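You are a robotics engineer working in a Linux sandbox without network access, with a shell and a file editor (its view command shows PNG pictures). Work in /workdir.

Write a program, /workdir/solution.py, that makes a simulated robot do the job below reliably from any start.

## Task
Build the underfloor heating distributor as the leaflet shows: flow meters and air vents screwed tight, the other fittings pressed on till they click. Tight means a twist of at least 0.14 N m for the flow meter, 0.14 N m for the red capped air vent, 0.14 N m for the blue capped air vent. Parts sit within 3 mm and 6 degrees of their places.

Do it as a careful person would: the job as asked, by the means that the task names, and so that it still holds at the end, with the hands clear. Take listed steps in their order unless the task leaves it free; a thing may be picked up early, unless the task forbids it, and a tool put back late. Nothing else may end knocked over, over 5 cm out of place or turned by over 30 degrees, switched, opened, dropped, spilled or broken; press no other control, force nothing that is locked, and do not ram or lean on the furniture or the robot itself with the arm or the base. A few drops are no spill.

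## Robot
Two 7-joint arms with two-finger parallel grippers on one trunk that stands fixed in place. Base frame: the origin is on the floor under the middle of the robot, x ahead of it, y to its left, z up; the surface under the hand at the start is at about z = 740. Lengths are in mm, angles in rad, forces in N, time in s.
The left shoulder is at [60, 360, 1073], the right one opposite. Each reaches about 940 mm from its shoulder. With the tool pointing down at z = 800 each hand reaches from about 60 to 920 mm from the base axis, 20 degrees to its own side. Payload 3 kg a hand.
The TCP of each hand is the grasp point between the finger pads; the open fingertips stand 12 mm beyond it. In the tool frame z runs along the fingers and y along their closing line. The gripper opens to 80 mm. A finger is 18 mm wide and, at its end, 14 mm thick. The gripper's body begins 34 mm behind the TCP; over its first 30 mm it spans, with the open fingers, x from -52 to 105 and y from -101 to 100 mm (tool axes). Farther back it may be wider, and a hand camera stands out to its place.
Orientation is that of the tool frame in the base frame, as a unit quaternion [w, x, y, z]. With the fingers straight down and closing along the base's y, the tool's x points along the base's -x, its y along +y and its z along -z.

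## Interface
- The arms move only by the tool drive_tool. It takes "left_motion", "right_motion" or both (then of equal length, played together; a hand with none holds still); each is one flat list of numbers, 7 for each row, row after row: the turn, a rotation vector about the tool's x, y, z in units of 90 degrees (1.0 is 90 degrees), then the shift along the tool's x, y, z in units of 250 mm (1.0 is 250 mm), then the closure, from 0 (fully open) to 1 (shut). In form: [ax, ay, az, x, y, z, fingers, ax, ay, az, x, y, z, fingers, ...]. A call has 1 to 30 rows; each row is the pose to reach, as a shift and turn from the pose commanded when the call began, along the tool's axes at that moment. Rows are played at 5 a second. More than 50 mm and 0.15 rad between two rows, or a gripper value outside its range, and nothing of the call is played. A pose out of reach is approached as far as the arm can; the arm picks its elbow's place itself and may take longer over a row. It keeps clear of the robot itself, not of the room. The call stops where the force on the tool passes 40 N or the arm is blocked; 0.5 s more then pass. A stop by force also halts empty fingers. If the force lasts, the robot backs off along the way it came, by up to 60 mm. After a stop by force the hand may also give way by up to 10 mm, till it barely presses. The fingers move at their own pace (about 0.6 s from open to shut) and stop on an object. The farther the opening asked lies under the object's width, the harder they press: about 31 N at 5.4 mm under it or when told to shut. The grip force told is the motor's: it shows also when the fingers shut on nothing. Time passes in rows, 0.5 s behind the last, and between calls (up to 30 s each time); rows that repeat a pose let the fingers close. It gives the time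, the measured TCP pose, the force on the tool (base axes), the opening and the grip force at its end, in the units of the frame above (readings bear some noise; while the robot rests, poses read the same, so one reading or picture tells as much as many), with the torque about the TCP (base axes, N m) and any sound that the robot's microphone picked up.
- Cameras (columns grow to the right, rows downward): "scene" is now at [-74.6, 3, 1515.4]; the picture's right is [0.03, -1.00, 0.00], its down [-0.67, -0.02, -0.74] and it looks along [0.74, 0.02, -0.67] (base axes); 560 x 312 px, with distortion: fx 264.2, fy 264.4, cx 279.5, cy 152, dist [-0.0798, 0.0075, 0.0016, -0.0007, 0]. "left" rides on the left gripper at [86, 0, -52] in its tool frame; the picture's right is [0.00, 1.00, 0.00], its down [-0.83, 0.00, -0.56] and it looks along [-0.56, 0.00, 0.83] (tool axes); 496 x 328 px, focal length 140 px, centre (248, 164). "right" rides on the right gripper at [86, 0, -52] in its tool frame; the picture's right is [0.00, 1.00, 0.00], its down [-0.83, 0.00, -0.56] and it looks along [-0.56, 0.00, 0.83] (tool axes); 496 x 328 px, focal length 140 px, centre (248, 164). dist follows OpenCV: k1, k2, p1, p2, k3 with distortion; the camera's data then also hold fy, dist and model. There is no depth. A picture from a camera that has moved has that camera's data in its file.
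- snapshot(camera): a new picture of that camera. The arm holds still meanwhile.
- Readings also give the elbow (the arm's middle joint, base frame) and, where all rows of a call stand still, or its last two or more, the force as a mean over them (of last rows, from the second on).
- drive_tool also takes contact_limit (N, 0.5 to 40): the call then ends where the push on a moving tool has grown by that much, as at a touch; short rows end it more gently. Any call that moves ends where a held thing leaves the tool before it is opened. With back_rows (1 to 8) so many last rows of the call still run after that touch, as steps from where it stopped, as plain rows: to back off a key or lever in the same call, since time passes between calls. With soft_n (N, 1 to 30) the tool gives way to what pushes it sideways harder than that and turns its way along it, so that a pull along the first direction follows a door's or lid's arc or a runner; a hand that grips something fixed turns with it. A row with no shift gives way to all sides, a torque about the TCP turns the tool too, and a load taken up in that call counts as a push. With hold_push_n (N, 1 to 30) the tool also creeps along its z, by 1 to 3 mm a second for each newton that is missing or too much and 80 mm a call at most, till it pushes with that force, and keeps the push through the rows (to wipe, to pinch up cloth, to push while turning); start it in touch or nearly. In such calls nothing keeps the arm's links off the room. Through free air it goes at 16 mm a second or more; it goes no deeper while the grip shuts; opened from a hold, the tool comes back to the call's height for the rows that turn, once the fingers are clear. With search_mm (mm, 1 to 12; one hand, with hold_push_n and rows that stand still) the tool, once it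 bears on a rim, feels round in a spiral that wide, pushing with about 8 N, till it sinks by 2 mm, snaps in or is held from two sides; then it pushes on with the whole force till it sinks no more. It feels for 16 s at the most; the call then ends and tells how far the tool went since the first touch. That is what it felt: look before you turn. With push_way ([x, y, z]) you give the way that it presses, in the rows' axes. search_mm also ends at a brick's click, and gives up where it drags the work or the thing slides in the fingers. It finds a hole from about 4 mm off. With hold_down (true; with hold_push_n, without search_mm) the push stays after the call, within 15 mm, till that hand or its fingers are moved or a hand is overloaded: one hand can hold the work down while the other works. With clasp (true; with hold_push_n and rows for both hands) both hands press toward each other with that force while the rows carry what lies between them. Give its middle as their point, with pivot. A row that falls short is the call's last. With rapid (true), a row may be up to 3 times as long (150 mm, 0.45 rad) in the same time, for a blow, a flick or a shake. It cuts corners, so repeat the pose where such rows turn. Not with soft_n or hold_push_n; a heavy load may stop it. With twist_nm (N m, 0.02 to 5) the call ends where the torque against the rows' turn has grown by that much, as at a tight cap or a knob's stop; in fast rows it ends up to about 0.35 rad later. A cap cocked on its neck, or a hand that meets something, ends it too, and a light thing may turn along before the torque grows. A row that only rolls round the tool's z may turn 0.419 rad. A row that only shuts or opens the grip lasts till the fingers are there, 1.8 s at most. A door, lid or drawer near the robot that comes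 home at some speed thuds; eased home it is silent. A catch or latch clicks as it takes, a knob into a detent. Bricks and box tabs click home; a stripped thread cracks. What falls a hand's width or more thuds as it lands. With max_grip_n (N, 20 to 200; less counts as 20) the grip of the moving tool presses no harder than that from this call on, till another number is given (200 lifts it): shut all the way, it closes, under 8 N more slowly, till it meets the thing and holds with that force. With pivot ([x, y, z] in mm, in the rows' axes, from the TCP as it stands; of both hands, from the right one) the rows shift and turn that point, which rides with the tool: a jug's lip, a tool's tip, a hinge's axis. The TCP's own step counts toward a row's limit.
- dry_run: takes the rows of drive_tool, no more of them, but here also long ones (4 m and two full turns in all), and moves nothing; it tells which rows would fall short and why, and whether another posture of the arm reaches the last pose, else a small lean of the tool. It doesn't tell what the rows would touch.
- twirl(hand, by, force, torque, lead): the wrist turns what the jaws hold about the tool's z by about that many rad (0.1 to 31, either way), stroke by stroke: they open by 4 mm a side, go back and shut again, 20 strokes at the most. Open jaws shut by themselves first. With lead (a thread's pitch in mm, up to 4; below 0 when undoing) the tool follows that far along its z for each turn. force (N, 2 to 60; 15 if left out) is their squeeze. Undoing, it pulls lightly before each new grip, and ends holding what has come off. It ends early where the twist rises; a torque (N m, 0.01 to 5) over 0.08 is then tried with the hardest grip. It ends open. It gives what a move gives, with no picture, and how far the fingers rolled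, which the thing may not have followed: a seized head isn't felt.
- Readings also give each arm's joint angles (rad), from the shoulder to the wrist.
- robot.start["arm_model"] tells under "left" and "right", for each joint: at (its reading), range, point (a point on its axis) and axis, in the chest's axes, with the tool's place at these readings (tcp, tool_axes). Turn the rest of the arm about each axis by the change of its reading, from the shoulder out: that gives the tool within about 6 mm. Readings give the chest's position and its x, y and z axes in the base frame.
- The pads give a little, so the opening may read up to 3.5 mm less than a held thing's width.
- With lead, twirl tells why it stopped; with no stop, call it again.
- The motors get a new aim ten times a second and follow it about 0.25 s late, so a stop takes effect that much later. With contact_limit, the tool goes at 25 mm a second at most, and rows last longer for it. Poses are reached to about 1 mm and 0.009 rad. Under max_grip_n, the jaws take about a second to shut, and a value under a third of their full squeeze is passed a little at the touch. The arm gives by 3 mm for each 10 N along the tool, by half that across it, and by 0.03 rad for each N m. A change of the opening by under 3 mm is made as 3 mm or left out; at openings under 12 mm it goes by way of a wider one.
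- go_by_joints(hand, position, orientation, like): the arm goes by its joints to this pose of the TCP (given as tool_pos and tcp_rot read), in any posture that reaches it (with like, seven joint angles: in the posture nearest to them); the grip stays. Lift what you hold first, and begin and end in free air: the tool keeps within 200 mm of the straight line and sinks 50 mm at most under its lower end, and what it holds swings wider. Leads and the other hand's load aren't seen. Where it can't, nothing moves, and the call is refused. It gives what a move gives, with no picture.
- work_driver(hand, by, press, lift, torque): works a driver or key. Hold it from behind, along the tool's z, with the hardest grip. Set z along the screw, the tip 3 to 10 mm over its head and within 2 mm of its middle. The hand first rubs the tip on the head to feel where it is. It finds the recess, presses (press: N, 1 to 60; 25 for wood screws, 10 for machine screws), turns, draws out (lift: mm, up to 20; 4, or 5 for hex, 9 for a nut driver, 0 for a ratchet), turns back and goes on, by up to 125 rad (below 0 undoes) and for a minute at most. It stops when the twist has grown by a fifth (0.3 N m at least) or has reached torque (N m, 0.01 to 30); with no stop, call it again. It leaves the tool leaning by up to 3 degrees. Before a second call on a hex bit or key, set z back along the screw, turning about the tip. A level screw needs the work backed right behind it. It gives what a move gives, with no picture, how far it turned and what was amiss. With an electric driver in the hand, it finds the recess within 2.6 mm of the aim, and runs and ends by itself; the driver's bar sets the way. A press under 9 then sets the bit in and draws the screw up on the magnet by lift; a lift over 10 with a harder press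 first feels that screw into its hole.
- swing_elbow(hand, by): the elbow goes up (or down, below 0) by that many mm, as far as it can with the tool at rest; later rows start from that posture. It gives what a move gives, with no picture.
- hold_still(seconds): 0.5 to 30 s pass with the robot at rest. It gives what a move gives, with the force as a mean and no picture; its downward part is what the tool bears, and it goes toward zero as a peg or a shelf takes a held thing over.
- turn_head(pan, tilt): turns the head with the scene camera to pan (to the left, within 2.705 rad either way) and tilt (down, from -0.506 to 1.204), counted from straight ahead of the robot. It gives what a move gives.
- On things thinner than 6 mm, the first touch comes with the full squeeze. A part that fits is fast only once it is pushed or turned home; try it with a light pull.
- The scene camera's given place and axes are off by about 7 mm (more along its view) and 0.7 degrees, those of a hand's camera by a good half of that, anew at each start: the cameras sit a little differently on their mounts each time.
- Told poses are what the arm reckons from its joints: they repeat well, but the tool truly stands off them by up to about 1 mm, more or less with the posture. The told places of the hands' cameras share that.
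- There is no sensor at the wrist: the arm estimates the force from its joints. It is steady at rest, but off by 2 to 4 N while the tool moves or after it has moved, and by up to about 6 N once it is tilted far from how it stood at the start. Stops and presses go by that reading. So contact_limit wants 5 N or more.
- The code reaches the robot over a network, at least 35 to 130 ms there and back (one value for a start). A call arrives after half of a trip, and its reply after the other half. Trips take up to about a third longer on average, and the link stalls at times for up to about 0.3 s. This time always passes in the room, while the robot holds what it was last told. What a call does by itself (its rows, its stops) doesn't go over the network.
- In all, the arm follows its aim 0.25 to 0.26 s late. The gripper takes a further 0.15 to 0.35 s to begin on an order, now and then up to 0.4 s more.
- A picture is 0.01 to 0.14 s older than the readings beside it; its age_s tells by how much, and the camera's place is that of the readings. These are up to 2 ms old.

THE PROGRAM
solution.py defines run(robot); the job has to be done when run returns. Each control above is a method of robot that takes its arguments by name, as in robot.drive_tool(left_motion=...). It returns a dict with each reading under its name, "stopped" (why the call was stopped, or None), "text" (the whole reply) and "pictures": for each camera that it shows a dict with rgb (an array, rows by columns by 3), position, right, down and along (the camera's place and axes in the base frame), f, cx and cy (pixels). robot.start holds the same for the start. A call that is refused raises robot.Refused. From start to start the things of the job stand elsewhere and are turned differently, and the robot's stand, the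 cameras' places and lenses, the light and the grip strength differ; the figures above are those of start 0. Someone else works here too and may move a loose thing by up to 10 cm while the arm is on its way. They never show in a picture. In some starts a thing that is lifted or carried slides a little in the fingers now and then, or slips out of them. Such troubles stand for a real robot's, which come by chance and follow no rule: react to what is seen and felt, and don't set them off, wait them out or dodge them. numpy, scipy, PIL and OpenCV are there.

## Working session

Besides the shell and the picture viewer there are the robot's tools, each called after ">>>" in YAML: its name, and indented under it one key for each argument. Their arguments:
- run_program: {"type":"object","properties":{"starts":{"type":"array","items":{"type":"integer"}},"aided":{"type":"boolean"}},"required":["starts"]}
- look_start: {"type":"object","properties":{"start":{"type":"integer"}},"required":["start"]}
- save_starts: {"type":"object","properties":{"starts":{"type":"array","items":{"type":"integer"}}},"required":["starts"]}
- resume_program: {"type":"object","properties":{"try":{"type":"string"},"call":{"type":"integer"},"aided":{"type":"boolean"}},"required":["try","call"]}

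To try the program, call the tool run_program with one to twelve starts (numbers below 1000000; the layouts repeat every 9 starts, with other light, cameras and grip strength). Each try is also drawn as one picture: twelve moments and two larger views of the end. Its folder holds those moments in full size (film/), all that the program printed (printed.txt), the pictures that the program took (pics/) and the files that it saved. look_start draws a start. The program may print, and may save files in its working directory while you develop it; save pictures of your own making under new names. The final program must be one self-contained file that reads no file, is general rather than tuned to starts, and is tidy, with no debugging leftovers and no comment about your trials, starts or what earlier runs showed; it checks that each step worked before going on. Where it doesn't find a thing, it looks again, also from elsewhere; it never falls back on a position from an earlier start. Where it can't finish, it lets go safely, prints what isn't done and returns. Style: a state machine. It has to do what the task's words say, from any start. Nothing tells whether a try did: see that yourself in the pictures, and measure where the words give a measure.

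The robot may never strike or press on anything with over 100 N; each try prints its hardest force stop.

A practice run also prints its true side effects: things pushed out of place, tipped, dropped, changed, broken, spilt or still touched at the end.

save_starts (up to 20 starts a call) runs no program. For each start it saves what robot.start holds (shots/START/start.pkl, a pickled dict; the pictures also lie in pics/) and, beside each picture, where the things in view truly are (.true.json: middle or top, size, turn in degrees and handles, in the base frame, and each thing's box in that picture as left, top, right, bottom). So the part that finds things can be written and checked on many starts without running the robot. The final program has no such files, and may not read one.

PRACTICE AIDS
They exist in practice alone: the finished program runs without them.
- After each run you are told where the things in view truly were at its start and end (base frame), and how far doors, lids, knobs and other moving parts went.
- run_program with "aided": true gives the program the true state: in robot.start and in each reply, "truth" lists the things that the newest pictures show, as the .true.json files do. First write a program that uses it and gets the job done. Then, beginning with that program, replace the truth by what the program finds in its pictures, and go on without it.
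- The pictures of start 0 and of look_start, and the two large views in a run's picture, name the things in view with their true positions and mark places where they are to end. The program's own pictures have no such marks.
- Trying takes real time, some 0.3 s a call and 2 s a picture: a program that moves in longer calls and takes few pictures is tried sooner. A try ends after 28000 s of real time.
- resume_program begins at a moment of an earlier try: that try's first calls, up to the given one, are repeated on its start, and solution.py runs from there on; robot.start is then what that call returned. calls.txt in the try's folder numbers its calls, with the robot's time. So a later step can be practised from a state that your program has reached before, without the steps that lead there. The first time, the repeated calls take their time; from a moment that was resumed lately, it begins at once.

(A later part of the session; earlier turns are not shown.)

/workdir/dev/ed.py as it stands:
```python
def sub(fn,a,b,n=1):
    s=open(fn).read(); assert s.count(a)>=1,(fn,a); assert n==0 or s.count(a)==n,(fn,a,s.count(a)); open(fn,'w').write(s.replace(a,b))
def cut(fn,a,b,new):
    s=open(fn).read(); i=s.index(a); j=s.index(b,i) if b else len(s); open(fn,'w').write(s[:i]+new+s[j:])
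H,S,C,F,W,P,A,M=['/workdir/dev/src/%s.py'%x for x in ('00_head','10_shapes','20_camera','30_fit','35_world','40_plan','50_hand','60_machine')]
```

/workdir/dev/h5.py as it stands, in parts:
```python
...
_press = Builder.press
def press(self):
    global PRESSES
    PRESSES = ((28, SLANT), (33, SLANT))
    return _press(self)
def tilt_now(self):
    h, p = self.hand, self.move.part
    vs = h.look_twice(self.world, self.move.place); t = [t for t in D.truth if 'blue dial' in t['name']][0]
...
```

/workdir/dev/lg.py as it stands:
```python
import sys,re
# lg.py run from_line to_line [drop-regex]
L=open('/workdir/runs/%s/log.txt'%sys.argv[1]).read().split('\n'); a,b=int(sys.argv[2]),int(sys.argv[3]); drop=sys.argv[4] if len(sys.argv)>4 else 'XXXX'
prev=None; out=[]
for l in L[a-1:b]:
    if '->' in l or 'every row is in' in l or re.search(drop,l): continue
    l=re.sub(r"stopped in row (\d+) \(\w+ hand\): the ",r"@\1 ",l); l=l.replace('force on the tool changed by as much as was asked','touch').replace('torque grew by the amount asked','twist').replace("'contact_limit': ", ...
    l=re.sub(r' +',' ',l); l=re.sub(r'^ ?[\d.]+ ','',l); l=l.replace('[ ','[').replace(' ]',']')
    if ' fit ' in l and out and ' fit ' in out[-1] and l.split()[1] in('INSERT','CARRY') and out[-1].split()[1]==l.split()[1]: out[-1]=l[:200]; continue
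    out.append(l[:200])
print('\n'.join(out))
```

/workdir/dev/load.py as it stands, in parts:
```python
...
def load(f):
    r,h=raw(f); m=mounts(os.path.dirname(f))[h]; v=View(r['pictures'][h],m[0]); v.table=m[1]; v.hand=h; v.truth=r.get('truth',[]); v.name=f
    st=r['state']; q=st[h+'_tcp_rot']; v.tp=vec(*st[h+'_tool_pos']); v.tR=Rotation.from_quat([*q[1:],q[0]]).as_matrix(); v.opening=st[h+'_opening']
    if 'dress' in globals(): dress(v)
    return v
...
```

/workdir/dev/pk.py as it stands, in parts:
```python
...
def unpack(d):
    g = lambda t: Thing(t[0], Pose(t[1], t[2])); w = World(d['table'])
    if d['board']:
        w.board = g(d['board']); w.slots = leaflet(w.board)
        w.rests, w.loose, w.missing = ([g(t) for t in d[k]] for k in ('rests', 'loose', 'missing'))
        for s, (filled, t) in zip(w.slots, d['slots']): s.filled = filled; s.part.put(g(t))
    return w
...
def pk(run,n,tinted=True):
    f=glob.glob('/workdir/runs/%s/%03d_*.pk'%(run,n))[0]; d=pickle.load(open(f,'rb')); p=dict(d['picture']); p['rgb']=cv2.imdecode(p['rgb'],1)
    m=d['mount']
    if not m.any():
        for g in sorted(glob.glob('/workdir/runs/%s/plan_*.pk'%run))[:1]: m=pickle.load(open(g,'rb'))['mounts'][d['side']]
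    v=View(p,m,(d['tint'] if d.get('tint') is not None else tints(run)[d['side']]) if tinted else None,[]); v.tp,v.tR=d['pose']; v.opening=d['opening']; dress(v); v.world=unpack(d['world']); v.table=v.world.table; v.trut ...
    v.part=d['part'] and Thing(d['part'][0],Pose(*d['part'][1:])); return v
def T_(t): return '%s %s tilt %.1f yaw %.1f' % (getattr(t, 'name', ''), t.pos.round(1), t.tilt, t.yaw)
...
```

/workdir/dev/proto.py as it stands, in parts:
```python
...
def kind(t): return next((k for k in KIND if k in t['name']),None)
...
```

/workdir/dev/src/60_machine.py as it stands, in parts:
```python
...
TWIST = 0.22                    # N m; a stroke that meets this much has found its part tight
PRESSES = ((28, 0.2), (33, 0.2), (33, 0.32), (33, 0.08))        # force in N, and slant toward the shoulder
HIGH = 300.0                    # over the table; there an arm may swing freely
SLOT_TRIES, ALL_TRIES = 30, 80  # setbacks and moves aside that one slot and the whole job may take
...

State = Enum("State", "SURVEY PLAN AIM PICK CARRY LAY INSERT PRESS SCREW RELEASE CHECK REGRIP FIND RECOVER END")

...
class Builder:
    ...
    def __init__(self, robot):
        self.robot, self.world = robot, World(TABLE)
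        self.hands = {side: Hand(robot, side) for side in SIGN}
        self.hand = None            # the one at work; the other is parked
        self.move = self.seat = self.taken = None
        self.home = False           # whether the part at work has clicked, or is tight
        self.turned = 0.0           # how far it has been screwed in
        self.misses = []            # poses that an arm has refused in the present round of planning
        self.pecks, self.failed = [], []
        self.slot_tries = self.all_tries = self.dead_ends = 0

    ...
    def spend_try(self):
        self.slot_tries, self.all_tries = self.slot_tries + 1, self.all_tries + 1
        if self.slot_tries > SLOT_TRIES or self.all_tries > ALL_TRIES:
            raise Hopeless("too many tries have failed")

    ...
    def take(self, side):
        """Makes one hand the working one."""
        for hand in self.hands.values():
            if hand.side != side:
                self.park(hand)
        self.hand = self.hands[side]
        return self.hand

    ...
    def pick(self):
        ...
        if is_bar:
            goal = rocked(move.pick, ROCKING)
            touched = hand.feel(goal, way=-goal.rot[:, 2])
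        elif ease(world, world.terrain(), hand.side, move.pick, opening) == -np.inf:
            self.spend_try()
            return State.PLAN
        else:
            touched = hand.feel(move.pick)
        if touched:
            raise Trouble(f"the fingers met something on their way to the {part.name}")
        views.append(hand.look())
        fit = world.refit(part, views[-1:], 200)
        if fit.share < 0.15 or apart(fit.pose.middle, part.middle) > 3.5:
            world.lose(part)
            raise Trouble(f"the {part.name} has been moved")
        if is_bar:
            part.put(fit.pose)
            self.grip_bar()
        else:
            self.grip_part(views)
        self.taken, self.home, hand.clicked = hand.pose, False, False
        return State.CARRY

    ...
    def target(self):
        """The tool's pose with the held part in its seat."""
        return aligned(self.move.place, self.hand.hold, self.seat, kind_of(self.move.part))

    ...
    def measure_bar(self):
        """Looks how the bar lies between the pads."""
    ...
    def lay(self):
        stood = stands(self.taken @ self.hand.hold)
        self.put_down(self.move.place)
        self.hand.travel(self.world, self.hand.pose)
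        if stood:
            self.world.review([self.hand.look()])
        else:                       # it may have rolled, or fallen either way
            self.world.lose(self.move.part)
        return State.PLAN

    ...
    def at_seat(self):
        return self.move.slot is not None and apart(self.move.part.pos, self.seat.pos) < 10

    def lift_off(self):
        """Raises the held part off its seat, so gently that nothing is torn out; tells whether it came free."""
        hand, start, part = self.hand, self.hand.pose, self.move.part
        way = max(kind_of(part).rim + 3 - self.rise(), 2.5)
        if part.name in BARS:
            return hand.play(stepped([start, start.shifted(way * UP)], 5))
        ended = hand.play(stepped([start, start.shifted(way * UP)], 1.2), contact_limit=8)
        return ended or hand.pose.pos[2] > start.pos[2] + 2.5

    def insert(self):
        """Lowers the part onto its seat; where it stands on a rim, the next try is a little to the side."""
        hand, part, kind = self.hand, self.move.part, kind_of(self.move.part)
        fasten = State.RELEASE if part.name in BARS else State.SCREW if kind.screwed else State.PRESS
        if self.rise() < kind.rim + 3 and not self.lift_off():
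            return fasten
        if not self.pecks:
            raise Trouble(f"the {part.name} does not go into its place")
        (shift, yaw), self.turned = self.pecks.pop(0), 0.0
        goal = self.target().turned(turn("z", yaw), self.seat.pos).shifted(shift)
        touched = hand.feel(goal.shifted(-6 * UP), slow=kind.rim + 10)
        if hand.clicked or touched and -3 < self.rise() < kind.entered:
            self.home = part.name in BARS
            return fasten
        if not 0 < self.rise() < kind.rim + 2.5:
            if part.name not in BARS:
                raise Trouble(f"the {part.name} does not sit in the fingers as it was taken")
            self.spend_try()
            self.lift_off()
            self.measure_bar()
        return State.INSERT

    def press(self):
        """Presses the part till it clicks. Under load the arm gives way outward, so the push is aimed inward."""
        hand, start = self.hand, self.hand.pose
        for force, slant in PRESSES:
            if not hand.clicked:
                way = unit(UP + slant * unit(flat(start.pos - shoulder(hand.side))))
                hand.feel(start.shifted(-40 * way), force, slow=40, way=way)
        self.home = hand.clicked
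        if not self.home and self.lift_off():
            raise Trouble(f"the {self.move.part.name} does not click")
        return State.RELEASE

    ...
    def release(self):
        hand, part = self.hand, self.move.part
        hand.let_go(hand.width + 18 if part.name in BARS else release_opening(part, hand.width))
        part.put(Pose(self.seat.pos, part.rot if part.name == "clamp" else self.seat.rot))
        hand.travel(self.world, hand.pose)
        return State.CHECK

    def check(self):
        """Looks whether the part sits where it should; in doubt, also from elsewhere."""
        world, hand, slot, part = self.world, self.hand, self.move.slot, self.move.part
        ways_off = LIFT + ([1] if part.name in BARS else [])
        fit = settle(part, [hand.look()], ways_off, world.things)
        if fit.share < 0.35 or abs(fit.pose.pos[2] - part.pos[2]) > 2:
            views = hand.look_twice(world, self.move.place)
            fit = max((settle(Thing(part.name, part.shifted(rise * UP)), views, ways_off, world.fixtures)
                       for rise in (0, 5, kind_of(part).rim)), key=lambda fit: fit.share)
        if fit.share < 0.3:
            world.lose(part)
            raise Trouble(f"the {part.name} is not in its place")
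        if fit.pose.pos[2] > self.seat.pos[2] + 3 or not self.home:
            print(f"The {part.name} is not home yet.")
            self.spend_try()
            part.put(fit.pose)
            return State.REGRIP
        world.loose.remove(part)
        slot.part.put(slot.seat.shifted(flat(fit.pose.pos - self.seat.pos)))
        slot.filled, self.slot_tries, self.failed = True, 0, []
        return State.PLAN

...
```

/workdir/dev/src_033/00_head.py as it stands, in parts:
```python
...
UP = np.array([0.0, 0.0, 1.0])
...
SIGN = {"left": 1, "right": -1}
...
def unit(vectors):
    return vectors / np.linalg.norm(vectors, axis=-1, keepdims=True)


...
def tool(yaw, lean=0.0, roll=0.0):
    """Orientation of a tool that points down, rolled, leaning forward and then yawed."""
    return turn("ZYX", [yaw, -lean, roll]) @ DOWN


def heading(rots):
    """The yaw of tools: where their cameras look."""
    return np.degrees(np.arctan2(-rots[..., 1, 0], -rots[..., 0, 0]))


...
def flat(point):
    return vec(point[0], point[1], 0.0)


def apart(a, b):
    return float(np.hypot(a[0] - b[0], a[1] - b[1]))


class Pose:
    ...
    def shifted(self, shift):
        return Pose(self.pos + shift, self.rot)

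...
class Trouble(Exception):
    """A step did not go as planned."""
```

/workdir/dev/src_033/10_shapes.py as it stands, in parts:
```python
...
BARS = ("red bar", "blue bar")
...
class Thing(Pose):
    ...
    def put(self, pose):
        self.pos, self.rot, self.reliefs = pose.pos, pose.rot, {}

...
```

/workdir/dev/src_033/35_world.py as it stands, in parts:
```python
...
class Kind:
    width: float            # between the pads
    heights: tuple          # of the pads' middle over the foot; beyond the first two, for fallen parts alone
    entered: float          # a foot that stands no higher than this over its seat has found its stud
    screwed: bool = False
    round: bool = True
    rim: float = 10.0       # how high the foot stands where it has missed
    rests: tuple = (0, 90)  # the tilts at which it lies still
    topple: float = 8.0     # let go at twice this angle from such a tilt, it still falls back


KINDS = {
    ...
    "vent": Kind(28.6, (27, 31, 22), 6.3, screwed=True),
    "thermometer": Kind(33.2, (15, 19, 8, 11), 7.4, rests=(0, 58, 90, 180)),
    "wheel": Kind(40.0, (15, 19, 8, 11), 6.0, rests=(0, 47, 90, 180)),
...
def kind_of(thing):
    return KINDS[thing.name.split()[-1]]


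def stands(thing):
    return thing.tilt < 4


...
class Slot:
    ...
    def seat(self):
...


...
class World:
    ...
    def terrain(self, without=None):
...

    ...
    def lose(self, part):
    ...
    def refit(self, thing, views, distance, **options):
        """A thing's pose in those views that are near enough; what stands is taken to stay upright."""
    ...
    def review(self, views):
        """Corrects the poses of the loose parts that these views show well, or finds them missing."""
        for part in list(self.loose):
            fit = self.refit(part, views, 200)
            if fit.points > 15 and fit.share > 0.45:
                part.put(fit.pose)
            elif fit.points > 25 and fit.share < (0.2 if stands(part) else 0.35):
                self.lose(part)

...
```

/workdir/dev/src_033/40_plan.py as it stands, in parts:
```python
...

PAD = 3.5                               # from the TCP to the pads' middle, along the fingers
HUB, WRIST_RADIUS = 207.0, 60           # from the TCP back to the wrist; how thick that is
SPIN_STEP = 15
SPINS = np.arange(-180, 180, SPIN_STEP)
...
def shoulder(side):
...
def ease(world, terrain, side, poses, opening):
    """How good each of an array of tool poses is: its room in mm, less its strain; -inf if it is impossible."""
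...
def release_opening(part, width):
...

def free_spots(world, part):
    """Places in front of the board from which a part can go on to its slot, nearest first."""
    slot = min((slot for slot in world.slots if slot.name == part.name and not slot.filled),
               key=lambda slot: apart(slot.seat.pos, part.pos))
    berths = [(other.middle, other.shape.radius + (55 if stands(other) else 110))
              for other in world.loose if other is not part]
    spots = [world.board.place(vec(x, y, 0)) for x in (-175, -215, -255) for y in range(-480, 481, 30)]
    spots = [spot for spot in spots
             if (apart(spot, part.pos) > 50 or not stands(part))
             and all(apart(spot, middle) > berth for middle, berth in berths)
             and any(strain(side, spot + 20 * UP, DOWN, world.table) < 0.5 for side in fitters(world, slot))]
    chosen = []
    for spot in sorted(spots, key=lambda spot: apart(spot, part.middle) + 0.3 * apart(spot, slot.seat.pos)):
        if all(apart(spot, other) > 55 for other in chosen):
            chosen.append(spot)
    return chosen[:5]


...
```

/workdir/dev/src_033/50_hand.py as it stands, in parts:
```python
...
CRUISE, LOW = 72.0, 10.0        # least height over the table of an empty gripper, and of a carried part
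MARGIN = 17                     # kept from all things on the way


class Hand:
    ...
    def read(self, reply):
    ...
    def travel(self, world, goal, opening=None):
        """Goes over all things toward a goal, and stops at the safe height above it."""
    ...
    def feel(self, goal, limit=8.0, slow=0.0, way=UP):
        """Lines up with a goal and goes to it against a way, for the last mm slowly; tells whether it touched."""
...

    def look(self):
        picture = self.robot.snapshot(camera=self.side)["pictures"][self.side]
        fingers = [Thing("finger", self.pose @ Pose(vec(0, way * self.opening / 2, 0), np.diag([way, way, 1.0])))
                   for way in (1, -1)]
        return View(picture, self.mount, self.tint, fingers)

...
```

```bash
cd /workdir; grep -h "left the tool" runs/02[6-9]_*/log.txt runs/03[0-3]_*/log.txt | sed -E 's/ +/ /g' | cut -c1-175 | sed 's/stopped in row/@/; s/(.* hand): .*//' | head -70; echo; grep -l "bar slipped" runs/*/printed.txt; cat dev/h2.py
```

```text
 155.3 c77 PICK drive r 6 [ 925.2 -266.1 787.2] [-86.9 -5.8 28.1] o 31.9 F [1.2, 0.2, 1.4] Tz -0.24 ['@ 5 
 214.4 c107 PICK drive l 6 [926. 262.7 787. ] [ 84. -11. -28.5] o 31.9 F [-0.4, -0.4, 1.2] Tz -0.1 ['@ 5 
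 1937.0 c1062 RECOVER drive l 20 [ 596.1 -170.3 789.7] [-34.5 5.8 0.4] o 28.6 F [0.2, -1.8, -0.9] Tz 0.14 ['@ 20 
 117.0 c60 CARRY drive r 14 [ 691.2 -154.6 861.4] [55.9 0.1 -0.3] o 0.0 F [-0.7, -0.2, -0.8] Tz -0.02 ['@ 6 
 229.0 c120 PICK drive l 6 [925.3 261.2 786. ] [ 79.2 -18.5 -29.4] o 32.2 F [3.2, -0.6, 0.1] Tz -0.08 ['@ 6 
 899.5 c437 CARRY drive r 21 [ 827.1 -281.7 810.1] [-39.5 20. 0.1] o 0.0 F [0.0, 0.5, -1.5] Tz -0.16 ['@ 6 
 1855.9 c775 CARRY drive r 21 [ 699. -276.6 801.9] [52.3 5.1 -0.2] o 0.0 F [-0.2, -0.2, 0.3] Tz -0.2 ['@ 5 
 237.7 c118 PICK drive l 6 [925.9 260. 785.3] [ 81.2 -15.4 -29.2] o 32.8 F [0.8, -0.9, 2.1] Tz -0.19 ['@ 6 
 184.3 c94 PICK drive r 6 [ 925.4 -265.4 785.9] [-85.8 -7.5 28.3] o 32.0 F [1.5, -1.5, 2.9] Tz 0.01 ['@ 4 
 207.9 c107 PICK drive l 6 [924.1 260.1 786.1] [ 82. -13.7 -28.9] o 32.2 F [-1.6, -2.4, 0.8] Tz 0.25 ['@ 6 
 300.3 c149 PICK drive l 6 [925.4 259.5 785.9] [ 82.3 -13.7 -29. ] o 31.9 F [0.3, 0.0, 0.9] Tz -0.1 ['@ 6 
 103.7 c49 CARRY drive r 12 [ 726.3 -179. 805. ] [78.4 -0.2 -0.3] o 0.0 F [0.3, 1.9, -1.9] Tz 0.13 ['@ 5 
 194.7 c96 PICK drive l 6 [926. 258.1 785.7] [ 81.3 -15.1 -29. ] o 32.6 F [-2.0, -0.7, 1.9] Tz -0.04 ['@ 6 
 944.5 c415 CARRY drive r 9 [ 707.3 -205.9 858.8] [43.8 -0.1 -0.2] o 0.0 F [-2.3, -1.0, 1.9] Tz 0.12 ['@ 6 
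 212.9 c107 CARRY drive l 17 [915.5 244. 845.7] [ 80.1 -19.9 -27.8] o 0.0 F [-0.4, 0.6, -2.7] Tz -0.12 ['@ 5 
 237.2 c118 PICK drive l 6 [924.9 261.3 784.1] [ 83.2 -12.5 -28.4] o 31.9 F [1.9, -1.2, 2.5] Tz -0.04 ['@ 5 
 252.9 c129 PICK drive l 6 [924. 261.2 785.1] [ 84. -9.9 -28.5] o 31.8 F [-0.6, -0.2, 3.7] Tz 0.46 ['@ 5 
 937.5 c418 CARRY drive r 8 [ 711.5 -159.2 871.7] [29.8 0. 0.1] o 0.0 F [-0.4, -1.6, -0.3] Tz -0.03 ['@ 7 
 1397.1 c616 CARRY drive l 14 [747.3 269.1 794.4] [-42.3 -0.1 0.3] o 0.0 F [0.3, 1.2, -1.5] Tz 0.18 ['@ 8 
 1425.6 c635 CARRY drive l 11 [730.9 233.9 818.3] [-65.7 -0.1 0.2] o 0.0 F [0.8, 0.1, -2.6] Tz 0.21 ['@ 6 
 353.3 c174 PICK drive l 6 [932.4 259.8 786.7] [ 78.1 -17.8 -33.8] o 31.9 F [1.9, 0.8, 1.5] Tz -0.48 ['@ 6 
 1233.0 c537 CARRY drive r 18 [678.3 6.6 913.2] [29.8 5.1 0.1] o 0.0 F [-0.2, 0.7, 0.4] Tz 0.18 ['@ 10 
 302.7 c166 CARRY drive r 16 [ 540.9 -112.1 864.7] [ 6.1 -4.9 0.3] o 0.0 F [0.4, 0.2, 0.4] Tz 0.05 ['heard: thud', '@ 6 
 327.1 c181 CARRY drive r 8 [ 636.8 -275.2 808.7] [26.3 -0.1 -0.2] o 0.0 F [0.8, -0.9, 0.3] Tz -0.08 ['@ 4 
 733.8 c432 CARRY drive r 18 [ 550.3 -135.3 808.1] [-36.4 21.5 1. ] o 0.0 F [1.2, 0.7, 0.7] Tz -0.06 ['@ 4 
 202.1 c105 CARRY drive l 17 [604.1 171.2 795.8] [-11.1 -44.8 0.3] o 6.0 F [1.4, -1.4, -0.7] Tz -0.11 ['@ 4 
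 916.1 c517 CARRY drive r 11 [ 599.1 -104.3 855.9] [37. 24.8 0.1] o 0.0 F [3.1, -0.2, -0.2] Tz 0.1 ['heard: thud', '@ 4 
 157.4 c81 CARRY drive r 16 [ 702.5 -358.1 774.5] [-17.4 0.3 0.1] o 0.0 F [0.7, -0.9, -2.1] Tz -0.04 ['@ 7 
 557.6 c334 CARRY drive l 11 [648.1 362. 785.4] [56.1 0.6 -0.2] o 12.2 F [-1.5, 0.6, -0.5] Tz 0.18 ['@ 4 
 178.3 c95 CARRY drive r 10 [ 678.3 -185.1 824.5] [19.3 -0.2 -0.2] o 0.0 F [-2.5, -2.2, -1.8] Tz -0.03 ['@ 7 
 404.0 c227 CARRY drive r 12 [ 590.8 -120. 820.1] [ 7.9 -14.8 -0. ] o 0.0 F [1.1, 0.1, -0.4] Tz -0.14 ['@ 8 
 273.4 c112 CARRY drive l 16 [843.8 85.8 919.9] [ 86. -22.7 -10.8] o 0.0 F [1.0, 0.8, -0.9] Tz 0.09 ['heard: thud', '@ 12 
 210.8 c101 PICK drive r 6 [ 924.9 -167. 787.4] [-83.9 -9. 38.7] o 32.0 F [1.3, 0.0, -3.3] Tz 0.23 ['@ 4 
 246.9 c119 PICK drive l 6 [925.4 259.3 785.8] [ 78.7 -16.1 -33.6] o 31.9 F [0.8, -1.0, 2.7] Tz 0.4 ['@ 6 
 178.8 c79 CARRY drive r 19 [711.1 -1.2 884.8] [-89.9 -17. 0.3] o 22.0 F [2.0, 0.6, 0.4] Tz 0.18 ['@ 19 
 216.1 c107 PICK drive l 2 {'max_grip_n': 200} [926.5 259.5 789.2] [ 85.1 -8.6 -30.3] o 32.0 F [-2.8, -0.3, 1.2] Tz -0.05 ['@ 2 
 186.3 c86 PICK drive r 6 [ 925.9 -266. 787.8] [-87. -7.4 27.7] o 32.0 F [-2.6, -2.1, 2.7] Tz 0.38 ['@ 5 
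 415.6 c205 CARRY drive r 23 [621. -74.1 826.2] [45.2 15. -0. ] o 0.0 F [-2.4, -0.8, -2.1] Tz 0.27 ['@ 14 
 905.2 c395 CARRY drive r 20 [ 654.1 -239.9 840.2] [50.2 -0.2 0.1] o 0.0 F [-2.5, -0.6, -0.4] Tz 0.25 ['@ 7 
 171.1 c84 PICK drive r 6 [ 926.5 -264.6 784.9] [-87.2 -5.9 28.3] o 32.0 F [0.2, 0.5, -0.3] Tz -0.07 ['@ 5 
 253.4 c132 PICK drive r 6 [ 915.6 -271.5 783.5] [-81.2 -11.7 26.4] o 32.0 F [-1.7, -1.5, 2.7] Tz 0.44 ['@ 3 
 156.9 c73 PICK drive r 6 [ 927.5 -264.2 782.9] [-86.8 -6.7 29.9] o 32.0 F [0.5, -0.5, 1.5] Tz -0.13 ['@ 4 
 185.0 c98 PICK drive r 6 [ 924. -268.8 782.9] [-85.5 -6.1 27.1] o 32.0 F [-0.4, -1.9, 0.9] Tz 0.22 ['@ 6 
 172.4 c88 PICK drive r 6 [ 926.2 -264.5 782.6] [-86. -7.3 30.3] o 32.0 F [-1.7, 2.3, 2.3] Tz -0.21 ['@ 5 
 205.8 c106 PICK drive l 6 [927.9 257.9 786. ] [ 78.6 -15.9 -35.5] o 31.9 F [0.1, -1.2, -2.5] Tz -0.21 ['@ 6 
 1252.1 c529 CARRY drive l 13 [806.2 160.4 884. ] [-65.1 14. -0.1] o 0.0 F [2.6, -0.1, -0.6] Tz 0.09 ['heard: thud', '@ 10 
 222.7 c116 PICK drive r 6 [ 927. -264.4 783.6] [-84.5 -9.3 30.1] o 31.9 F [-0.7, 2.7, 1.3] Tz 0.17 ['@ 6 
 225.9 c118 CARRY drive r 19 [ 879.3 -212.8 888. ] [-83.2 -14.8 24.8] o 0.0 F [-2.2, 1.2, 0.1] Tz 0.1 ['@ 7 

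runs/027_start18/printed.txt
runs/028_start24/printed.txt
runs/030_start29/printed.txt
runs/030_start32/printed.txt
runs/030_start35/printed.txt
runs/033_start44/printed.txt

# ======== bar harness (development only)
class Hb: reps = {}; REPS = 7
def bar_truth(tag, self):
    h = self.hand; h.look(); t = [t for t in D.truth if self.move.part.name.split()[0] + ' banded' in t['name']]
    if t:
        t = t[0]; c = h.pose.inverse().place(vec(*t['centre']))
        L('BAR', tag, 'centre in tool', c, 'tilt', t['tilt'], 'yaw', t['yaw'], 'tool', tool_angles(h.pose.rot).round(), 'o', h.opening, 'grip', D.last[h.side + '_finger_force'], 'F', D.last[h.side + '_wrist_force'], 'T', D.last[h.side + '_ft_torque'])
_carry, _aim, _plan = Builder.carry, Builder.aim, Builder.plan
def aim(self):
    if self.move.part.name in BARS and Hb.reps.get(self.move.part.name, 0) < Hb.REPS: self.seat = self.move.slot.seat; return State.PICK
    return _aim(self)
def carry(self):
    n = self.move.part.name
    if n not in BARS or Hb.reps.get(n, 0) >= Hb.REPS: return _carry(self)
    Hb.reps[n] = Hb.reps.get(n, 0) + 1
    bar_truth('grip', self); self.hand.travel(self.world, self.target()); bar_truth('end', self)
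    self.hand.travel(self.world, self.taken); self.put_down(self.taken); self.hand.play(stepped([self.hand.pose, backed(self.hand.pose, 60)], 20)); self.world.review([self.hand.look()])
    return State.PLAN
def plan(self):
    self.slot_tries = self.all_tries = 0
    if self.world.slots[1].filled or D.calls > 520: return State.END
    return _plan(self)
Builder.carry, Builder.aim, Builder.plan = carry, aim, plan
```

```bash
cd /workdir; n=$(grep -nE "MOVE.*blue bar" runs/033_start45/log.txt | head -1 | cut -d: -f1); python3 dev/lg.py 033_start45 $n $((n+42)) "XXX" | cut -c1-230; echo; n=$(grep -n "left the tool" runs/033_start44/log.txt | head -1 | cut -d: -f1); python3 dev/lg.py 033_start44 $((n-14)) $((n+14)) | cut -c1-230
```

```text
c78 PLAN MOVE right blue bar [932.1 -291. 766.] tilt 0.0 yaw -0.7 pick [929.6 -265.9 781.5][-82.6 -13.8 31.] place [710.7 -0.8 799.3][-90.1 -16. 0.] slot score -3.0 joints [0.168, 0.365, -0.028, 2.433
c79 AIM drive r 18 [665.8 0.1 825.8] [-90.1 -15.9 -0.] o 60.5 F [-1.2, -1.5, -0.6] Tz -0.24 
c80 AIM look 30 blue banded ma [930.0, -267.0] z748.0 tilt 0 yaw -90.0
c81 AIM drive r 5 [709.8 -1.2 825.7] [-90. -15.9 0.] o 60.5 F [-0.8, -0.8, -1.1] Tz -0.19 
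c82 AIM look 31 blue banded ma [930.0, -267.0] z748.0 tilt 0 yaw -90.0
c82 AIM fit board [759.1 -25.4 740.] tilt 0.0 yaw -0.1 moved [0.4 -0.5 0.] n 422 share 0.73 2
c83 PICK drive r 14 [895. -270.1 845.3] [-88.6 -3.5 30.1] o 60.5 F [-0.9, 1.0, -2.0] Tz -0.38 
c84 PICK look 32 blue banded ma [930.0, -267.0] z748.0 tilt 0 yaw -90.0
c84 PICK fit blue bar [930.8 -291.2 766.] tilt 0.0 yaw -0.2 moved [-1.3 -0.1 0.] n 354 share 0.72 1
c85 PICK drive r 8 {cl8.0} [928.6 -265. 781.3] [-88.2 -3.5 29.9] o 60.5 F [-0.6, -0.4, -0.6] Tz -0.2 
c86 PICK look 33 blue banded ma [930.0, -267.0] z748.0 tilt 0 yaw -90.0
c86 PICK fit blue bar [931. -293.1 766.] tilt 0.0 yaw -0.8 moved [0.3 -1.9 0.] n 151 share 0.41 1
c87 PICK drive r 2 {g200} [928.2 -265. 783.2] [-88.3 -3.1 29.9] o 43.3 F [-1.1, 0.1, 2.3] Tz -0.16 
c88 PICK drive r 6 [928.6 -264.4 785.] [-82.5 -11.9 31.] o 32.0 F [-2.9, 2.5, 6.2] Tz 0.01 
c89 PICK drive r 1 [926.3 -265.4 787.3] [-81.8 -13.3 31.4] o 32.2 F [2.0, 2.2, 1.8] Tz 0.2 
c89 PICK hold [-28.4 0. 7.3] planned [-28.3 -5.4 7.4]
c90 CARRY drive r 19 [714.5 -2. 899.6] [-90.6 -18.7 -0.4] o 32.0 F [-1.2, -1.7, -7.2] Tz -0.03 
c91 CARRY look 34 blue banded ma [714.0, -9.0] z854.0 tilt 4 yaw -90.0
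c91 CARRY fit blue bar [713.4 -31.7 885.5] tilt 3.6 yaw -2.0 moved [-0.3 0.4 -0.] n 91 share 0.68 1
c92 INSERT drive r 29 {cl8.0} [710.6 4.9 822.1] [-89.6 -14.5 -0.3] o 32.0 F [-2.5, -2.5, -4.8] Tz -0.41 ['@13 touch']
c92 INSERT rise 30.0 off [-0.5 -0.3] tries 14
c93 INSERT drive r 2 [711.6 4.5 827.3] [-88.7 -15.1 -0.3] o 32.0 F [-2.9, -1.6, -7.5] Tz -0.15 
c94 INSERT drive r 24 {cl8.0} [712.3 6. 824.1] [-89.1 -13.9 0.] o 32.0 F [-1.6, -0.3, -4.2] Tz -0.17 ['@8 touch']
c94 INSERT rise 32.0 off [1.2 0.8] tries 13
c95 INSERT drive r 1 [712. 3.6 826.6] [-88.9 -15.1 -0.] o 32.0 F [-1.6, -1.9, -5.6] Tz -0.21 
c96 INSERT drive r 24 {cl8.0} [710.7 5.8 793.9] [-89.7 -15.1 -0.1] o 32.2 F [-0.9, -2.6, -6.2] Tz -0.34 ['@22 touch']
c96 INSERT rise 1.8 off [-0.4 0.6] tries 12
c97 RELEASE drive r 2 [709.9 6.3 794.6] [-88.5 -15.1 0.] o 50.2 F [-0.9, -1.5, 0.1] Tz 0.05 
c98 RELEASE drive r 5 [709.8 6.2 849.3] [-88.5 -15.1 0.] o 50.2 F [-1.0, -1.1, 0.0] Tz -0.06 

c107 AIM drive r 22 [663.5 -1.1 826.5] [-90. -16.4 0.2] o 60.6 F [-1.1, -0.3, 0.4] Tz 0.04 
c108 AIM look 40 blue banded ma [930.0, -267.0] z748.0 tilt 0 yaw -90.0
c109 AIM drive r 5 [709.5 -1. 825.5] [-89.9 -15.9 -0.3] o 60.6 F [-0.7, 0.1, 1.3] Tz 0.04 
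c110 AIM look 41 blue banded ma [930.0, -267.0] z748.0 tilt 0 yaw -90.0
c110 AIM fit board [757.8 -25. 739.9] tilt 0.0 yaw -0.0 moved [0.2 0. 0.] n 439 share 0.75 2
c111 PICK drive r 13 [893.7 -268.5 846.5] [-88.3 -3.2 30.4] o 60.6 F [-0.7, 2.1, -0.3] Tz 0.0 
c112 PICK look 42 blue banded ma [930.0, -267.0] z748.0 tilt 0 yaw -90.0
c112 PICK fit blue bar [930. -290.4 765.9] tilt 0.0 yaw 0.0 moved [-0.6 -0.5 0.] n 363 share 0.81 1
c113 PICK drive r 8 {cl8.0} [927.1 -264.5 781.8] [-87.8 -3.3 29.8] o 60.6 F [-0.2, 2.2, 0.2] Tz 0.04 
c114 PICK look 43 blue banded ma [930.0, -267.0] z748.0 tilt 0 yaw -90.0
c114 PICK fit blue bar [929.9 -290.9 765.9] tilt 0.0 yaw -0.2 moved [-0.1 -0.5 0.] n 186 share 0.51 1
c115 PICK drive r 2 {g200} [927.5 -263.9 783.3] [-87.9 -3.5 29.9] o 43.2 F [-0.1, 2.3, 3.0] Tz -0.02 
c116 PICK drive r 6 [927. -264.4 783.6] [-84.5 -9.3 30.1] o 31.9 F [-0.7, 2.7, 1.3] Tz 0.17 ['@6 held thing left the tool']
c117 PICK drive r 1 [924.5 -263.9 786.8] [-82.2 -12.2 30.8] o 31.9 F [-0.8, 1.6, -0.4] Tz 0.0 
c117 PICK hold [-28.4 0. 7.3] planned [-28.3 -5.4 7.4]
c118 CARRY drive r 19 [879.3 -212.8 888.] [-83.2 -14.8 24.8] o 0.0 F [-2.2, 1.2, 0.1] Tz 0.1 ['@7 held thing left the tool']
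c118 CARRY TROUBLE
c119 RECOVER drive r 2 [879.5 -212.7 888.4] [-83.2 -14.8 24.8] o 46.4 F [-1.4, 1.7, 0.1] Tz 0.07 
c120 RECOVER drive r 4 [879.5 -212.7 888.4] [-83.2 -14.8 24.8] o 46.4 F [-1.4, 1.7, 0.1] Tz 0.1 
c121 FIND drive r 26 [779.7 -325.3 910.3] [55. 5.1 0.1] o 80.0 F [0.4, -0.3, 0.5] Tz -0.15 
c122 FIND look 44
c123 FIND drive r 12 [730. -214. 909.4] [-0.1 5. -0.1] o 80.0 F [0.8, 1.0, 0.4] Tz 0.03 
c124 FIND look 45
```

```bash
cd /workdir; for r in 027_start18 028_start24 030_start29 030_start32 030_start35 033_start44; do echo == $r; grep "bar slipped" runs/$r/printed.txt | head -3; grep -nE "(CARRY|INSERT).*(left the tool| o 0.0| o 22)" runs/$r/log.txt | head -2 | sed -E 's/ +/ /g'| cut -c1-200; python3 - $r <<'E'
import sys,glob,pickle
last=None
for f in sorted(glob.glob('/workdir/runs/%s/[0-9]*_*.pk'%sys.argv[1])):
    d=pickle.load(open(f,'rb'))
    for t in d['truth']:
        if 'manifold' in t['name'] and t['tilt']>20:
            s=str({k:t[k] for k in t if k not in('box','handles')})
            if s!=last: print(f[-16:],s[:400])
            last=s
E
done
```

```text
== 027_start18
CARRY: the red bar slipped out of the fingers
rt18/046_find.pk {'name': 'red banded manifold bar', 'centre': [811.0, 35.0, 849.0], 'size': [361.0, 41.0, 60.0], 'yaw': -84.0, 'tilt': 21, 'foot_top_z': [797.0, 900.0]}
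rt18/047_find.pk {'name': 'red banded manifold bar', 'centre': [811.0, 36.0, 848.0], 'size': [361.0, 41.0, 60.0], 'yaw': -85.0, 'tilt': 21, 'foot_top_z': [795.0, 902.0]}
== 028_start24
CARRY: the red bar slipped out of the fingers
167: 212.9 c107 CARRY drive l 17 [915.5 244. 845.7] [ 80.1 -19.9 -27.8] o 0.0 F [-0.4, 0.6, -2.7] Tz -0.12 ['stopped in row 5 (left hand): the held thing left the tool']
rt24/040_find.pk {'name': 'red banded manifold bar', 'centre': [1012.0, 258.0, 767.0], 'size': [361.0, 41.0, 60.0], 'yaw': -102.0, 'tilt': 145, 'foot_top_z': [730.0, 803.0]}
== 030_start29
CARRY: the red bar slipped out of the fingers
172: 273.4 c112 CARRY drive l 16 [843.8 85.8 919.9] [ 86. -22.7 -10.8] o 0.0 F [1.0, 0.8, -0.9] Tz 0.09 ['heard: thud', 'stopped in row 12 (left hand): the held thing left the tool']
rt29/040_find.pk {'name': 'red banded manifold bar', 'centre': [877.0, 108.0, 762.0], 'size': [361.0, 41.0, 60.0], 'yaw': -72.0, 'tilt': 75, 'foot_top_z': [735.0, 790.0]}
== 030_start32
CARRY: the blue bar slipped out of the fingers
108: 178.8 c79 CARRY drive r 19 [711.1 -1.2 884.8] [-89.9 -17. 0.3] o 22.0 F [2.0, 0.6, 0.4] Tz 0.18 ['stopped in row 19 (right hand): the held thing left the tool']
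== 030_start35
PICK: the blue bar slipped out of the fingers
rt35/038_find.pk {'name': 'blue banded manifold bar', 'centre': [1000.0, -267.0, 760.0], 'size': [361.0, 41.0, 60.0], 'yaw': -72.0, 'tilt': 90, 'foot_top_z': [740.0, 781.0]}
== 033_start44
CARRY: the blue bar slipped out of the fingers
181: 225.9 c118 CARRY drive r 19 [ 879.3 -212.8 888. ] [-83.2 -14.8 24.8] o 0.0 F [-2.2, 1.2, 0.1] Tz 0.1 ['stopped in row 7 (right hand): the held thing left the tool']
rt44/044_find.pk {'name': 'blue banded manifold bar', 'centre': [968.0, -245.0, 760.0], 'size': [361.0, 41.0, 60.0], 'yaw': -90.0, 'tilt': 90, 'foot_top_z': [740.0, 781.0]}
```

```bash
cd /workdir; cat runs/033_start41/printed.txt | cut -c1-120; n=$(grep -n "TROUBLE" runs/033_start41/log.txt | head -1 | cut -d: -f1); grep -n "MOVE" runs/033_start41/log.txt | sed -E 's/ +/ /g; s/joints.*//' | grep clamp | head -5 | cut -c1-220; m=$(grep -n "MOVE.*clamp.*ASIDE" runs/033_start41/log.txt | head -1 | cut -d: -f1); python3 dev/lg.py 033_start41 $m $((m+24)) | cut -c1-200; echo ...;  python3 dev/lg.py 033_start41 $((n-8)) $((n+6)) | cut -c1-200
```

```text
PICK: the fingers met something on their way to the clamp
PICK: the fingers met something on their way to the clamp
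PICK: the fingers met something on their way to the clamp
PICK: the fingers met something on their way to the clamp
PICK: the fingers met something on their way to the clamp
PICK: the fingers met something on their way to the clamp
The distributor is built.
robot 1440 s, real 1666 s, 663 calls, 154 pictures
169: 214.1 c105 PLAN MOVE right clamp [ 783.2 -400.3 740.3] tilt 0.0 yaw 1.7 pick [ 782.9 -400.3 758.7][1.7 5. 0. ] place [ 806.3 -113.5 858.7][-0. 5. -0.] slot score 6.3 
203: 246.9 c122 PLAN MOVE left clamp [565.9 420.6 740.3] tilt 0.0 yaw -149.8 pick [565.7 420.4 758.7][30.2 5. 0. ] place [806.5 62.5 858.7][-0. 5. -0.] slot score 3.9 
237: 282.1 c139 PLAN MOVE right clamp [ 700.8 -395.8 740.3] tilt 0.0 yaw 10.0 pick [ 700.8 -395.8 757.3][10. -0. 0.] place [ 710.6 -113.5 829.3][-0. -0. 0.] slot score 3.5 
271: 314.7 c156 PLAN MOVE left clamp [742.2 326.2 740.3] tilt 0.0 yaw 161.1 pick [726.3 331.6 754.8][-33.9 -0. 0. ] place [567.7 279. 754.8][-30. -0. 0.] ASIDE score 5.8 
292: 334.1 c167 PLAN MOVE left clamp [584.1 275.1 740.3] tilt 0.0 yaw 164.7 pick [584.1 275.1 757.3][-15.3 0. 0. ] place [710.8 62.5 829.3][-0. -0. 0.] slot score 3.8 
c156 PLAN MOVE left clamp [742.2 326.2 740.3] tilt 0.0 yaw 161.1 pick [726.3 331.6 754.8][-33.9 -0. 0.] place [567.7 279. 754.8][-30. -0. 0.] ASIDE score 5.8 joints [-0.295, -0.213, -0.005, 2.662, -0.
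c157 PICK drive l 17 [726.8 332.4 824.6] [-34.1 -0. 0.1] o 80.1 F [-1.0, -0.2, 1.0] Tz 0.0 
c158 PICK look 54 bar clamp [742.0, 324.0] z740.0 tilt 0 yaw -109.0
c158 PICK fit clamp [742.1 325.6 740.3] tilt 0.0 yaw 159.6 moved [-0. -0.5 0.] n 62 share 0.79 1
c159 PICK drive l 8 {cl8.0} [725.8 330.1 754.5] [-35.1 -0. 0.1] o 80.1 F [0.1, -1.3, 0.4] Tz 0.01 
c160 PICK look 55 bar clamp [742.0, 324.0] z740.0 tilt 0 yaw -109.0
c160 PICK fit clamp [742.6 326.3 740.3] tilt 0.0 yaw 160.8 moved [0.5 0.7 0.] n 62 share 0.60 1
c160 PICK fit clamp [742.3 326.1 740.3] tilt 0.0 yaw 160.1 moved [0.2 0.5 0.] n 124 share 0.66 2
c161 PICK drive l 2 {g200} [725.8 330.1 754.5] [-35.1 -0. 0.1] o 19.2 F [0.4, -1.3, 0.5] Tz -0.01 
c161 PICK hold [-15.9 4.3 14.2] planned [-16.2 4.3 14.5]
c162 CARRY drive l 10 [567.9 279.4 765.3] [-30.2 -0.1 -0.3] o 19.2 F [-0.3, -1.5, -1.1] Tz -0.12 
c163 LAY drive l 8 {cl8.0} [568.2 279.4 754.3] [-30.3 0.3 -0.2] o 19.2 F [-1.1, -0.4, 1.7] Tz -0.11 
c164 LAY drive l 2 [568.5 279.2 753.4] [-30.3 0.3 -0.2] o 33.3 F [-0.8, -0.3, 0.1] Tz -0.09 
c165 LAY drive l 5 [567.7 278.9 824.2] [-30.3 0.3 -0.2] o 33.3 F [-1.5, -1.9, -2.3] Tz -0.07 
c166 LAY look 56 bar clamp [586.0, 268.0] z740.0 tilt 0 yaw -121.0
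c166 LAY fit clamp [588. 274.1 740.3] tilt 0.0 yaw 160.1 moved [3.9 -1. 0.] n 62 share 0.35 1
c167 PLAN MOVE left clamp [584.1 275.1 740.3] tilt 0.0 yaw 164.7 pick [584.1 275.1 757.3][-15.3 0. 0.] place [710.8 62.5 829.3][-0. -0. 0.] slot score 3.8 joints [-0.01, 0.353, 0.155, 2.346, -0.115, 0
c168 AIM drive l 9 [712.2 108.1 849.6] [0.2 -0.2 0.3] o 60.3 F [-0.1, -2.0, 0.3] Tz 0.1 
c169 AIM look 57 bar clamp [586.0, 268.0] z740.0 tilt 0 yaw -121.0
...
c170 AIM drive l 5 [710.3 62.6 849.6] [0.2 0.2 -0.2] o 60.3 F [-0.2, -0.7, -0.3] Tz -0.06 
c171 AIM look 58 bar clamp [586.0, 268.0] z740.0 tilt 0 yaw -121.0
c171 AIM fit board [758.1 -23.7 740.3] tilt 0.0 yaw -0.0 moved [-0.6 1.8 0.] n 114 share 0.82 2
c172 PICK drive l 11 [585.1 275.7 826.1] [-15.4 -0.1 -0.1] o 34.3 F [-0.5, -2.4, -1.0] Tz -0.06 
c173 PICK look 59 bar clamp [586.0, 268.0] z740.0 tilt 0 yaw -121.0
c173 PICK fit clamp [587.6 273.8 740.3] tilt 0.0 yaw 161.8 moved [3.5 -1.3 0.] n 62 share 0.27 1
c174 PICK drive l 8 {cl8.0} [584.9 275. 766.3] [-15.4 -0.1 -0.1] o 34.3 F [-1.7, -3.7, 2.3] Tz 0.0 ['@7 touch']
c174 PICK TROUBLE
c175 RECOVER drive l 5 [583.7 275.1 823.8] [-15.4 -0.1 -0.1] o 34.3 F [-0.7, -2.5, -0.4] Tz -0.03 
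c176 RECOVER look 60 bar clamp [586.0, 268.0] z740.0 tilt 0 yaw -121.0
c176 RECOVER fit clamp [587.3 273.2 740.3] tilt 0.0 yaw 159.4 moved [3.2 -1.9 0.] n 62 share 0.32 1
```

```bash
cd /workdir/dev; python3 - <<'E'
from ed import *
sub(M,'''PRESSES = ((28, 0.2), (33, 0.2), (33, 0.32), (33, 0.08))        # force in N, and slant toward the shoulder
''','''PRESSES = (28, 33)              # N
''')
sub(M,'''State = Enum("State", "SURVEY PLAN AIM PICK CARRY LAY INSERT PRESS SCREW RELEASE CHECK REGRIP FIND RECOVER END")''',
'''State = Enum("State", "SURVEY PLAN AIM PICK CARRY LAY INSERT PRESS SCREW RELEASE PUSH CHECK REGRIP FIND RECOVER END")''')
sub(M,'''        self.turned = 0.0           # how far it has been screwed in
''','''        self.pushed = False         # whether the fingertips have felt its height
        self.turned = 0.0           # how far it has been screwed in
''')
sub(M,'''        if touched:
            raise Trouble(f"the fingers met something on their way to the {part.name}")''','''        if touched:
            world.lose(part)
            raise Trouble(f"the fingers met something on their way to the {part.name}")''')
sub(M,'''        self.taken, self.home, hand.clicked = hand.pose, False, False
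''','''        self.taken, self.home, self.pushed, hand.clicked = hand.pose, False, False, False
''')
sub(M,'''        self.hand.travel(self.world, self.target())
        if self.move.part.name in BARS:
            self.measure_bar()
''','''        if not self.at_seat():
            self.hand.travel(self.world, self.target())
        if self.move.part.name in BARS:
            self.measure_bar()
''')
sub(M,'''        stood = stands(self.taken @ self.hand.hold)
''','''        sure = stands(self.taken @ self.hand.hold) and not self.move.rough
''')
sub(M,'''        if stood:
            self.world.review([self.hand.look()])
        else:                       # it may have rolled, or fallen either way
''','''        if sure:
            self.world.review([self.hand.look()])
        else:                       # it may have turned, rolled, or fallen either way
''')
sub(M,'''    def lift_off(self):''','''    def fastening(self):
        part = self.move.part
        return State.RELEASE if part.name in BARS else State.SCREW if kind_of(part).screwed else State.PRESS

    def lift_off(self):''')
sub(M,'''        fasten = State.RELEASE if part.name in BARS else State.SCREW if kind.screwed else State.PRESS
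''','')
sub(M,'''            return fasten
''','''            return self.fastening()
''',2)
cut(M,'    def press(self):','        self.home = hand.clicked','''    def press(self):
        hand = self.hand
        for force in PRESSES:
            if not hand.clicked:
                hand.press(force)
''')
sub(M,'''        hand.travel(self.world, hand.pose)
        return State.CHECK

''','''        hand.travel(self.world, hand.pose)
        doubtful = self.fastening() is State.PRESS and (kind_of(part).cocks or not self.home)
        return State.PUSH if doubtful else State.CHECK

    def push(self):
        """Pushes on the part with the flat of the shut fingers, which rights it if it is cocked."""
        world, move = self.world, self.move
        side, top = pushing_pose(world, move.part, move.side)
        hand = self.take(side)
        hand.travel(world, top, 0)
        hand.feel(top.shifted(-2 * UP), slow=14)
        hand.press(PRESSES[0])
        self.home, self.pushed = abs(hand.pose.pos[2] - top.pos[2]) < 2.5, True
        self.take(move.side).travel(world, move.place, release_opening(move.part, move.width))
        return State.CHECK

''')
sub(M,'''        if fit.pose.pos[2] > self.seat.pos[2] + 3 or not self.home:
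            print(f"The {part.name} is not home yet.")
            self.spend_try()
            part.put(fit.pose)
            return State.REGRIP
''','''        if not self.home or fit.pose.pos[2] > self.seat.pos[2] + 3 and not self.pushed:
            print(f"The {part.name} is not home yet.")
            self.spend_try()
            if self.home and self.fastening() is State.PRESS:
                return State.PUSH
            part.put(fit.pose)
            return State.REGRIP
''')
sub(A,'''    def look(self):''','''    def press(self, force):
        """Pushes down with a force. Under load the arm gives way outward, so the push is aimed inward."""
        way = unit(UP + SLANT * unit(flat(self.pose.pos - shoulder(self.side))))
        self.feel(self.pose.shifted(-40 * way), force, slow=40, way=way)

    def look(self):''')
sub(A,'''MARGIN = 17                     # kept from all things on the way
''','''MARGIN = 17                     # kept from all things on the way
SLANT = 0.2                     # how far an arm gives way outward for each mm that it gives way upward
''')
sub(P,'''PAD = 3.5                               # from the TCP to the pads' middle, along the fingers
''','''PAD, FINGERTIP = 3.5, 12.0              # from the TCP along the fingers to the pads' middle, and to their end
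''')
sub(P,'''def free_spots(world, part):''','''def pushing_pose(world, part, favoured):
    """The hand and its pose that best set the shut fingers flat on a seated part."""
    top = part.pos + (part.shape.corners[:, 2].max() + FINGERTIP) * UP
    poses = Pose(np.tile(top, (len(SPINS), 1)), np.array([tool(spin) for spin in SPINS]))
    _, side, k = max((worth + (side == favoured) - 0.003 * abs(SPINS[k]), side, k) for side in SIGN
                     for k, worth in enumerate(ease(world, world.terrain(part), side, poses, 0)))
    return side, Pose(top, poses.rot[k])


def free_spots(world, part):''')
sub(W,'''    topple: float = 8.0     # let go at twice this angle from such a tilt, it still falls back
''','''    topple: float = 8.0     # let go at twice this angle from such a tilt, it still falls back
    cocks: bool = False     # whether its socket is so short that it can click while askew
''')
sub(W,'rests=(0, 58, 90, 180)),','rests=(0, 58, 90, 180), cocks=True),')
sub(W,'''            fit = self.refit(part, views, 200)
            if fit.points > 15''','''            fit = self.refit(part, views, 200)
            if fit.points > 25 and fit.share < 0.45:
                wider = self.refit(part, views, 200, reaches=(10, 7, 4, 2.5, 1.5))
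                fit = wider if wider.share > 0.55 else fit
            if fit.points > 15''')
E
cat > t49.py <<'E'
exec(open('/workdir/dev/pk.py').read())
for n in (56,59,60):
    v=pk('033_start41',n); w=v.world; p=min((p for p in w.loose if p.name=='clamp'),key=lambda p:apart(p.pos,(585,270)))
    print(T_(p)); w.review([v]); print('  ->',T_(p))
for run,c in (('033_start41',592),('033_start39',None)):
    f=sorted(glob.glob('/workdir/runs/%s/plan_*.pk'%run))[-1]; w=unpack(pickle.load(open(f,'rb'))['world'])
    for k,s in enumerate(w.slots):
        if s.name in BARS or kind_of(s).screwed: continue
        for j,t in enumerate(w.slots): t.filled=j<k
        out=[]
        for fav in SIGN:
            side,pose=pushing_pose(w,s.part,fav); out.append((side,round(float(heading(pose.rot))),round(float(ease(w,w.terrain(s.part),side,Pose(pose.pos[None],pose.rot[None]),0)[0]),1)))
        print(run,s.name,s.seat.pos,out)
E
python3 t49.py
```

```text
clamp [584.1 275.1 740.3] tilt 0.0 yaw 164.7
  -> clamp [586.  269.7 740.3] tilt 0.0 yaw 148.8
clamp [584.1 275.1 740.3] tilt 0.0 yaw 164.7
  -> clamp [586.2 269.7 740.3] tilt 0.0 yaw 150.3
clamp [584.1 275.1 740.3] tilt 0.0 yaw 164.7
  -> clamp [586.  269.7 740.3] tilt 0.0 yaw 149.7
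033_start41 clamp [806.76  62.45 840.26] [('left', 0, 2.0), ('left', 0, 2.0)]
033_start41 clamp [710.76  62.53 812.26] [('left', 0, 5.0), ('right', 0, 4.3)]
033_start41 clamp [ 806.63 -113.55  840.26] [('right', 0, 3.9), ('right', 0, 3.9)]
033_start41 clamp [ 710.63 -113.47  812.26] [('right', 0, 5.0), ('right', 0, 5.0)]
033_start41 actuator [710.7  -25.56 812.26] [('left', 0, 5.0), ('right', 0, 5.0)]
033_start41 actuator [710.66 -73.56 812.26] [('left', 0, 4.0), ('right', 0, 5.0)]
033_start41 actuator [710.73  22.44 812.26] [('left', 0, 5.0), ('right', 0, 5.0)]
033_start41 red thermometer [806.79 100.91 840.26] [('left', 0, 3.7), ('left', 0, 3.7)]
033_start41 blue thermometer [710.79 100.44 812.26] [('left', 0, 5.0), ('left', 0, 5.0)]
033_start41 red wheel [806.83 146.91 840.26] [('left', 0, 4.3), ('left', 0, 4.3)]
033_start41 blue wheel [710.83 146.44 812.26] [('left', 0, 5.0), ('left', 0, 5.0)]
033_start39 clamp [805.92 162.43 839.8 ] [('left', 0, 4.5), ('left', 0, 4.5)]
033_start39 clamp [709.92 162.56 811.8 ] [('left', 0, 5.0), ('left', 0, 5.0)]
033_start39 clamp [805.67 -13.57 839.8 ] [('right', 165, -inf), ('right', 165, -inf)]
033_start39 clamp [709.67 -13.44 811.8 ] [('left', 0, 5.0), ('right', 0, 5.0)]
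033_start39 actuator [709.79  74.91 811.8 ] [('left', 0, 5.0), ('right', 0, 4.0)]
033_start39 actuator [709.73  26.91 811.8 ] [('left', 0, 5.0), ('right', 0, 5.0)]
033_start39 actuator [709.86 122.91 811.8 ] [('left', 0, 5.0), ('left', 0, 5.0)]
033_start39 red thermometer [805.97 200.58 839.8 ] [('left', 0, 4.8), ('left', 0, 4.8)]
033_start39 blue thermometer [709.97 200.91 811.8 ] [('left', 0, 5.0), ('left', 0, 5.0)]
033_start39 red wheel [806.03 246.58 839.8 ] [('left', 0, 5.0), ('left', 0, 5.0)]
033_start39 blue wheel [710.03 246.91 811.8 ] [('left', 0, 5.0), ('left', 0, 5.0)]
```

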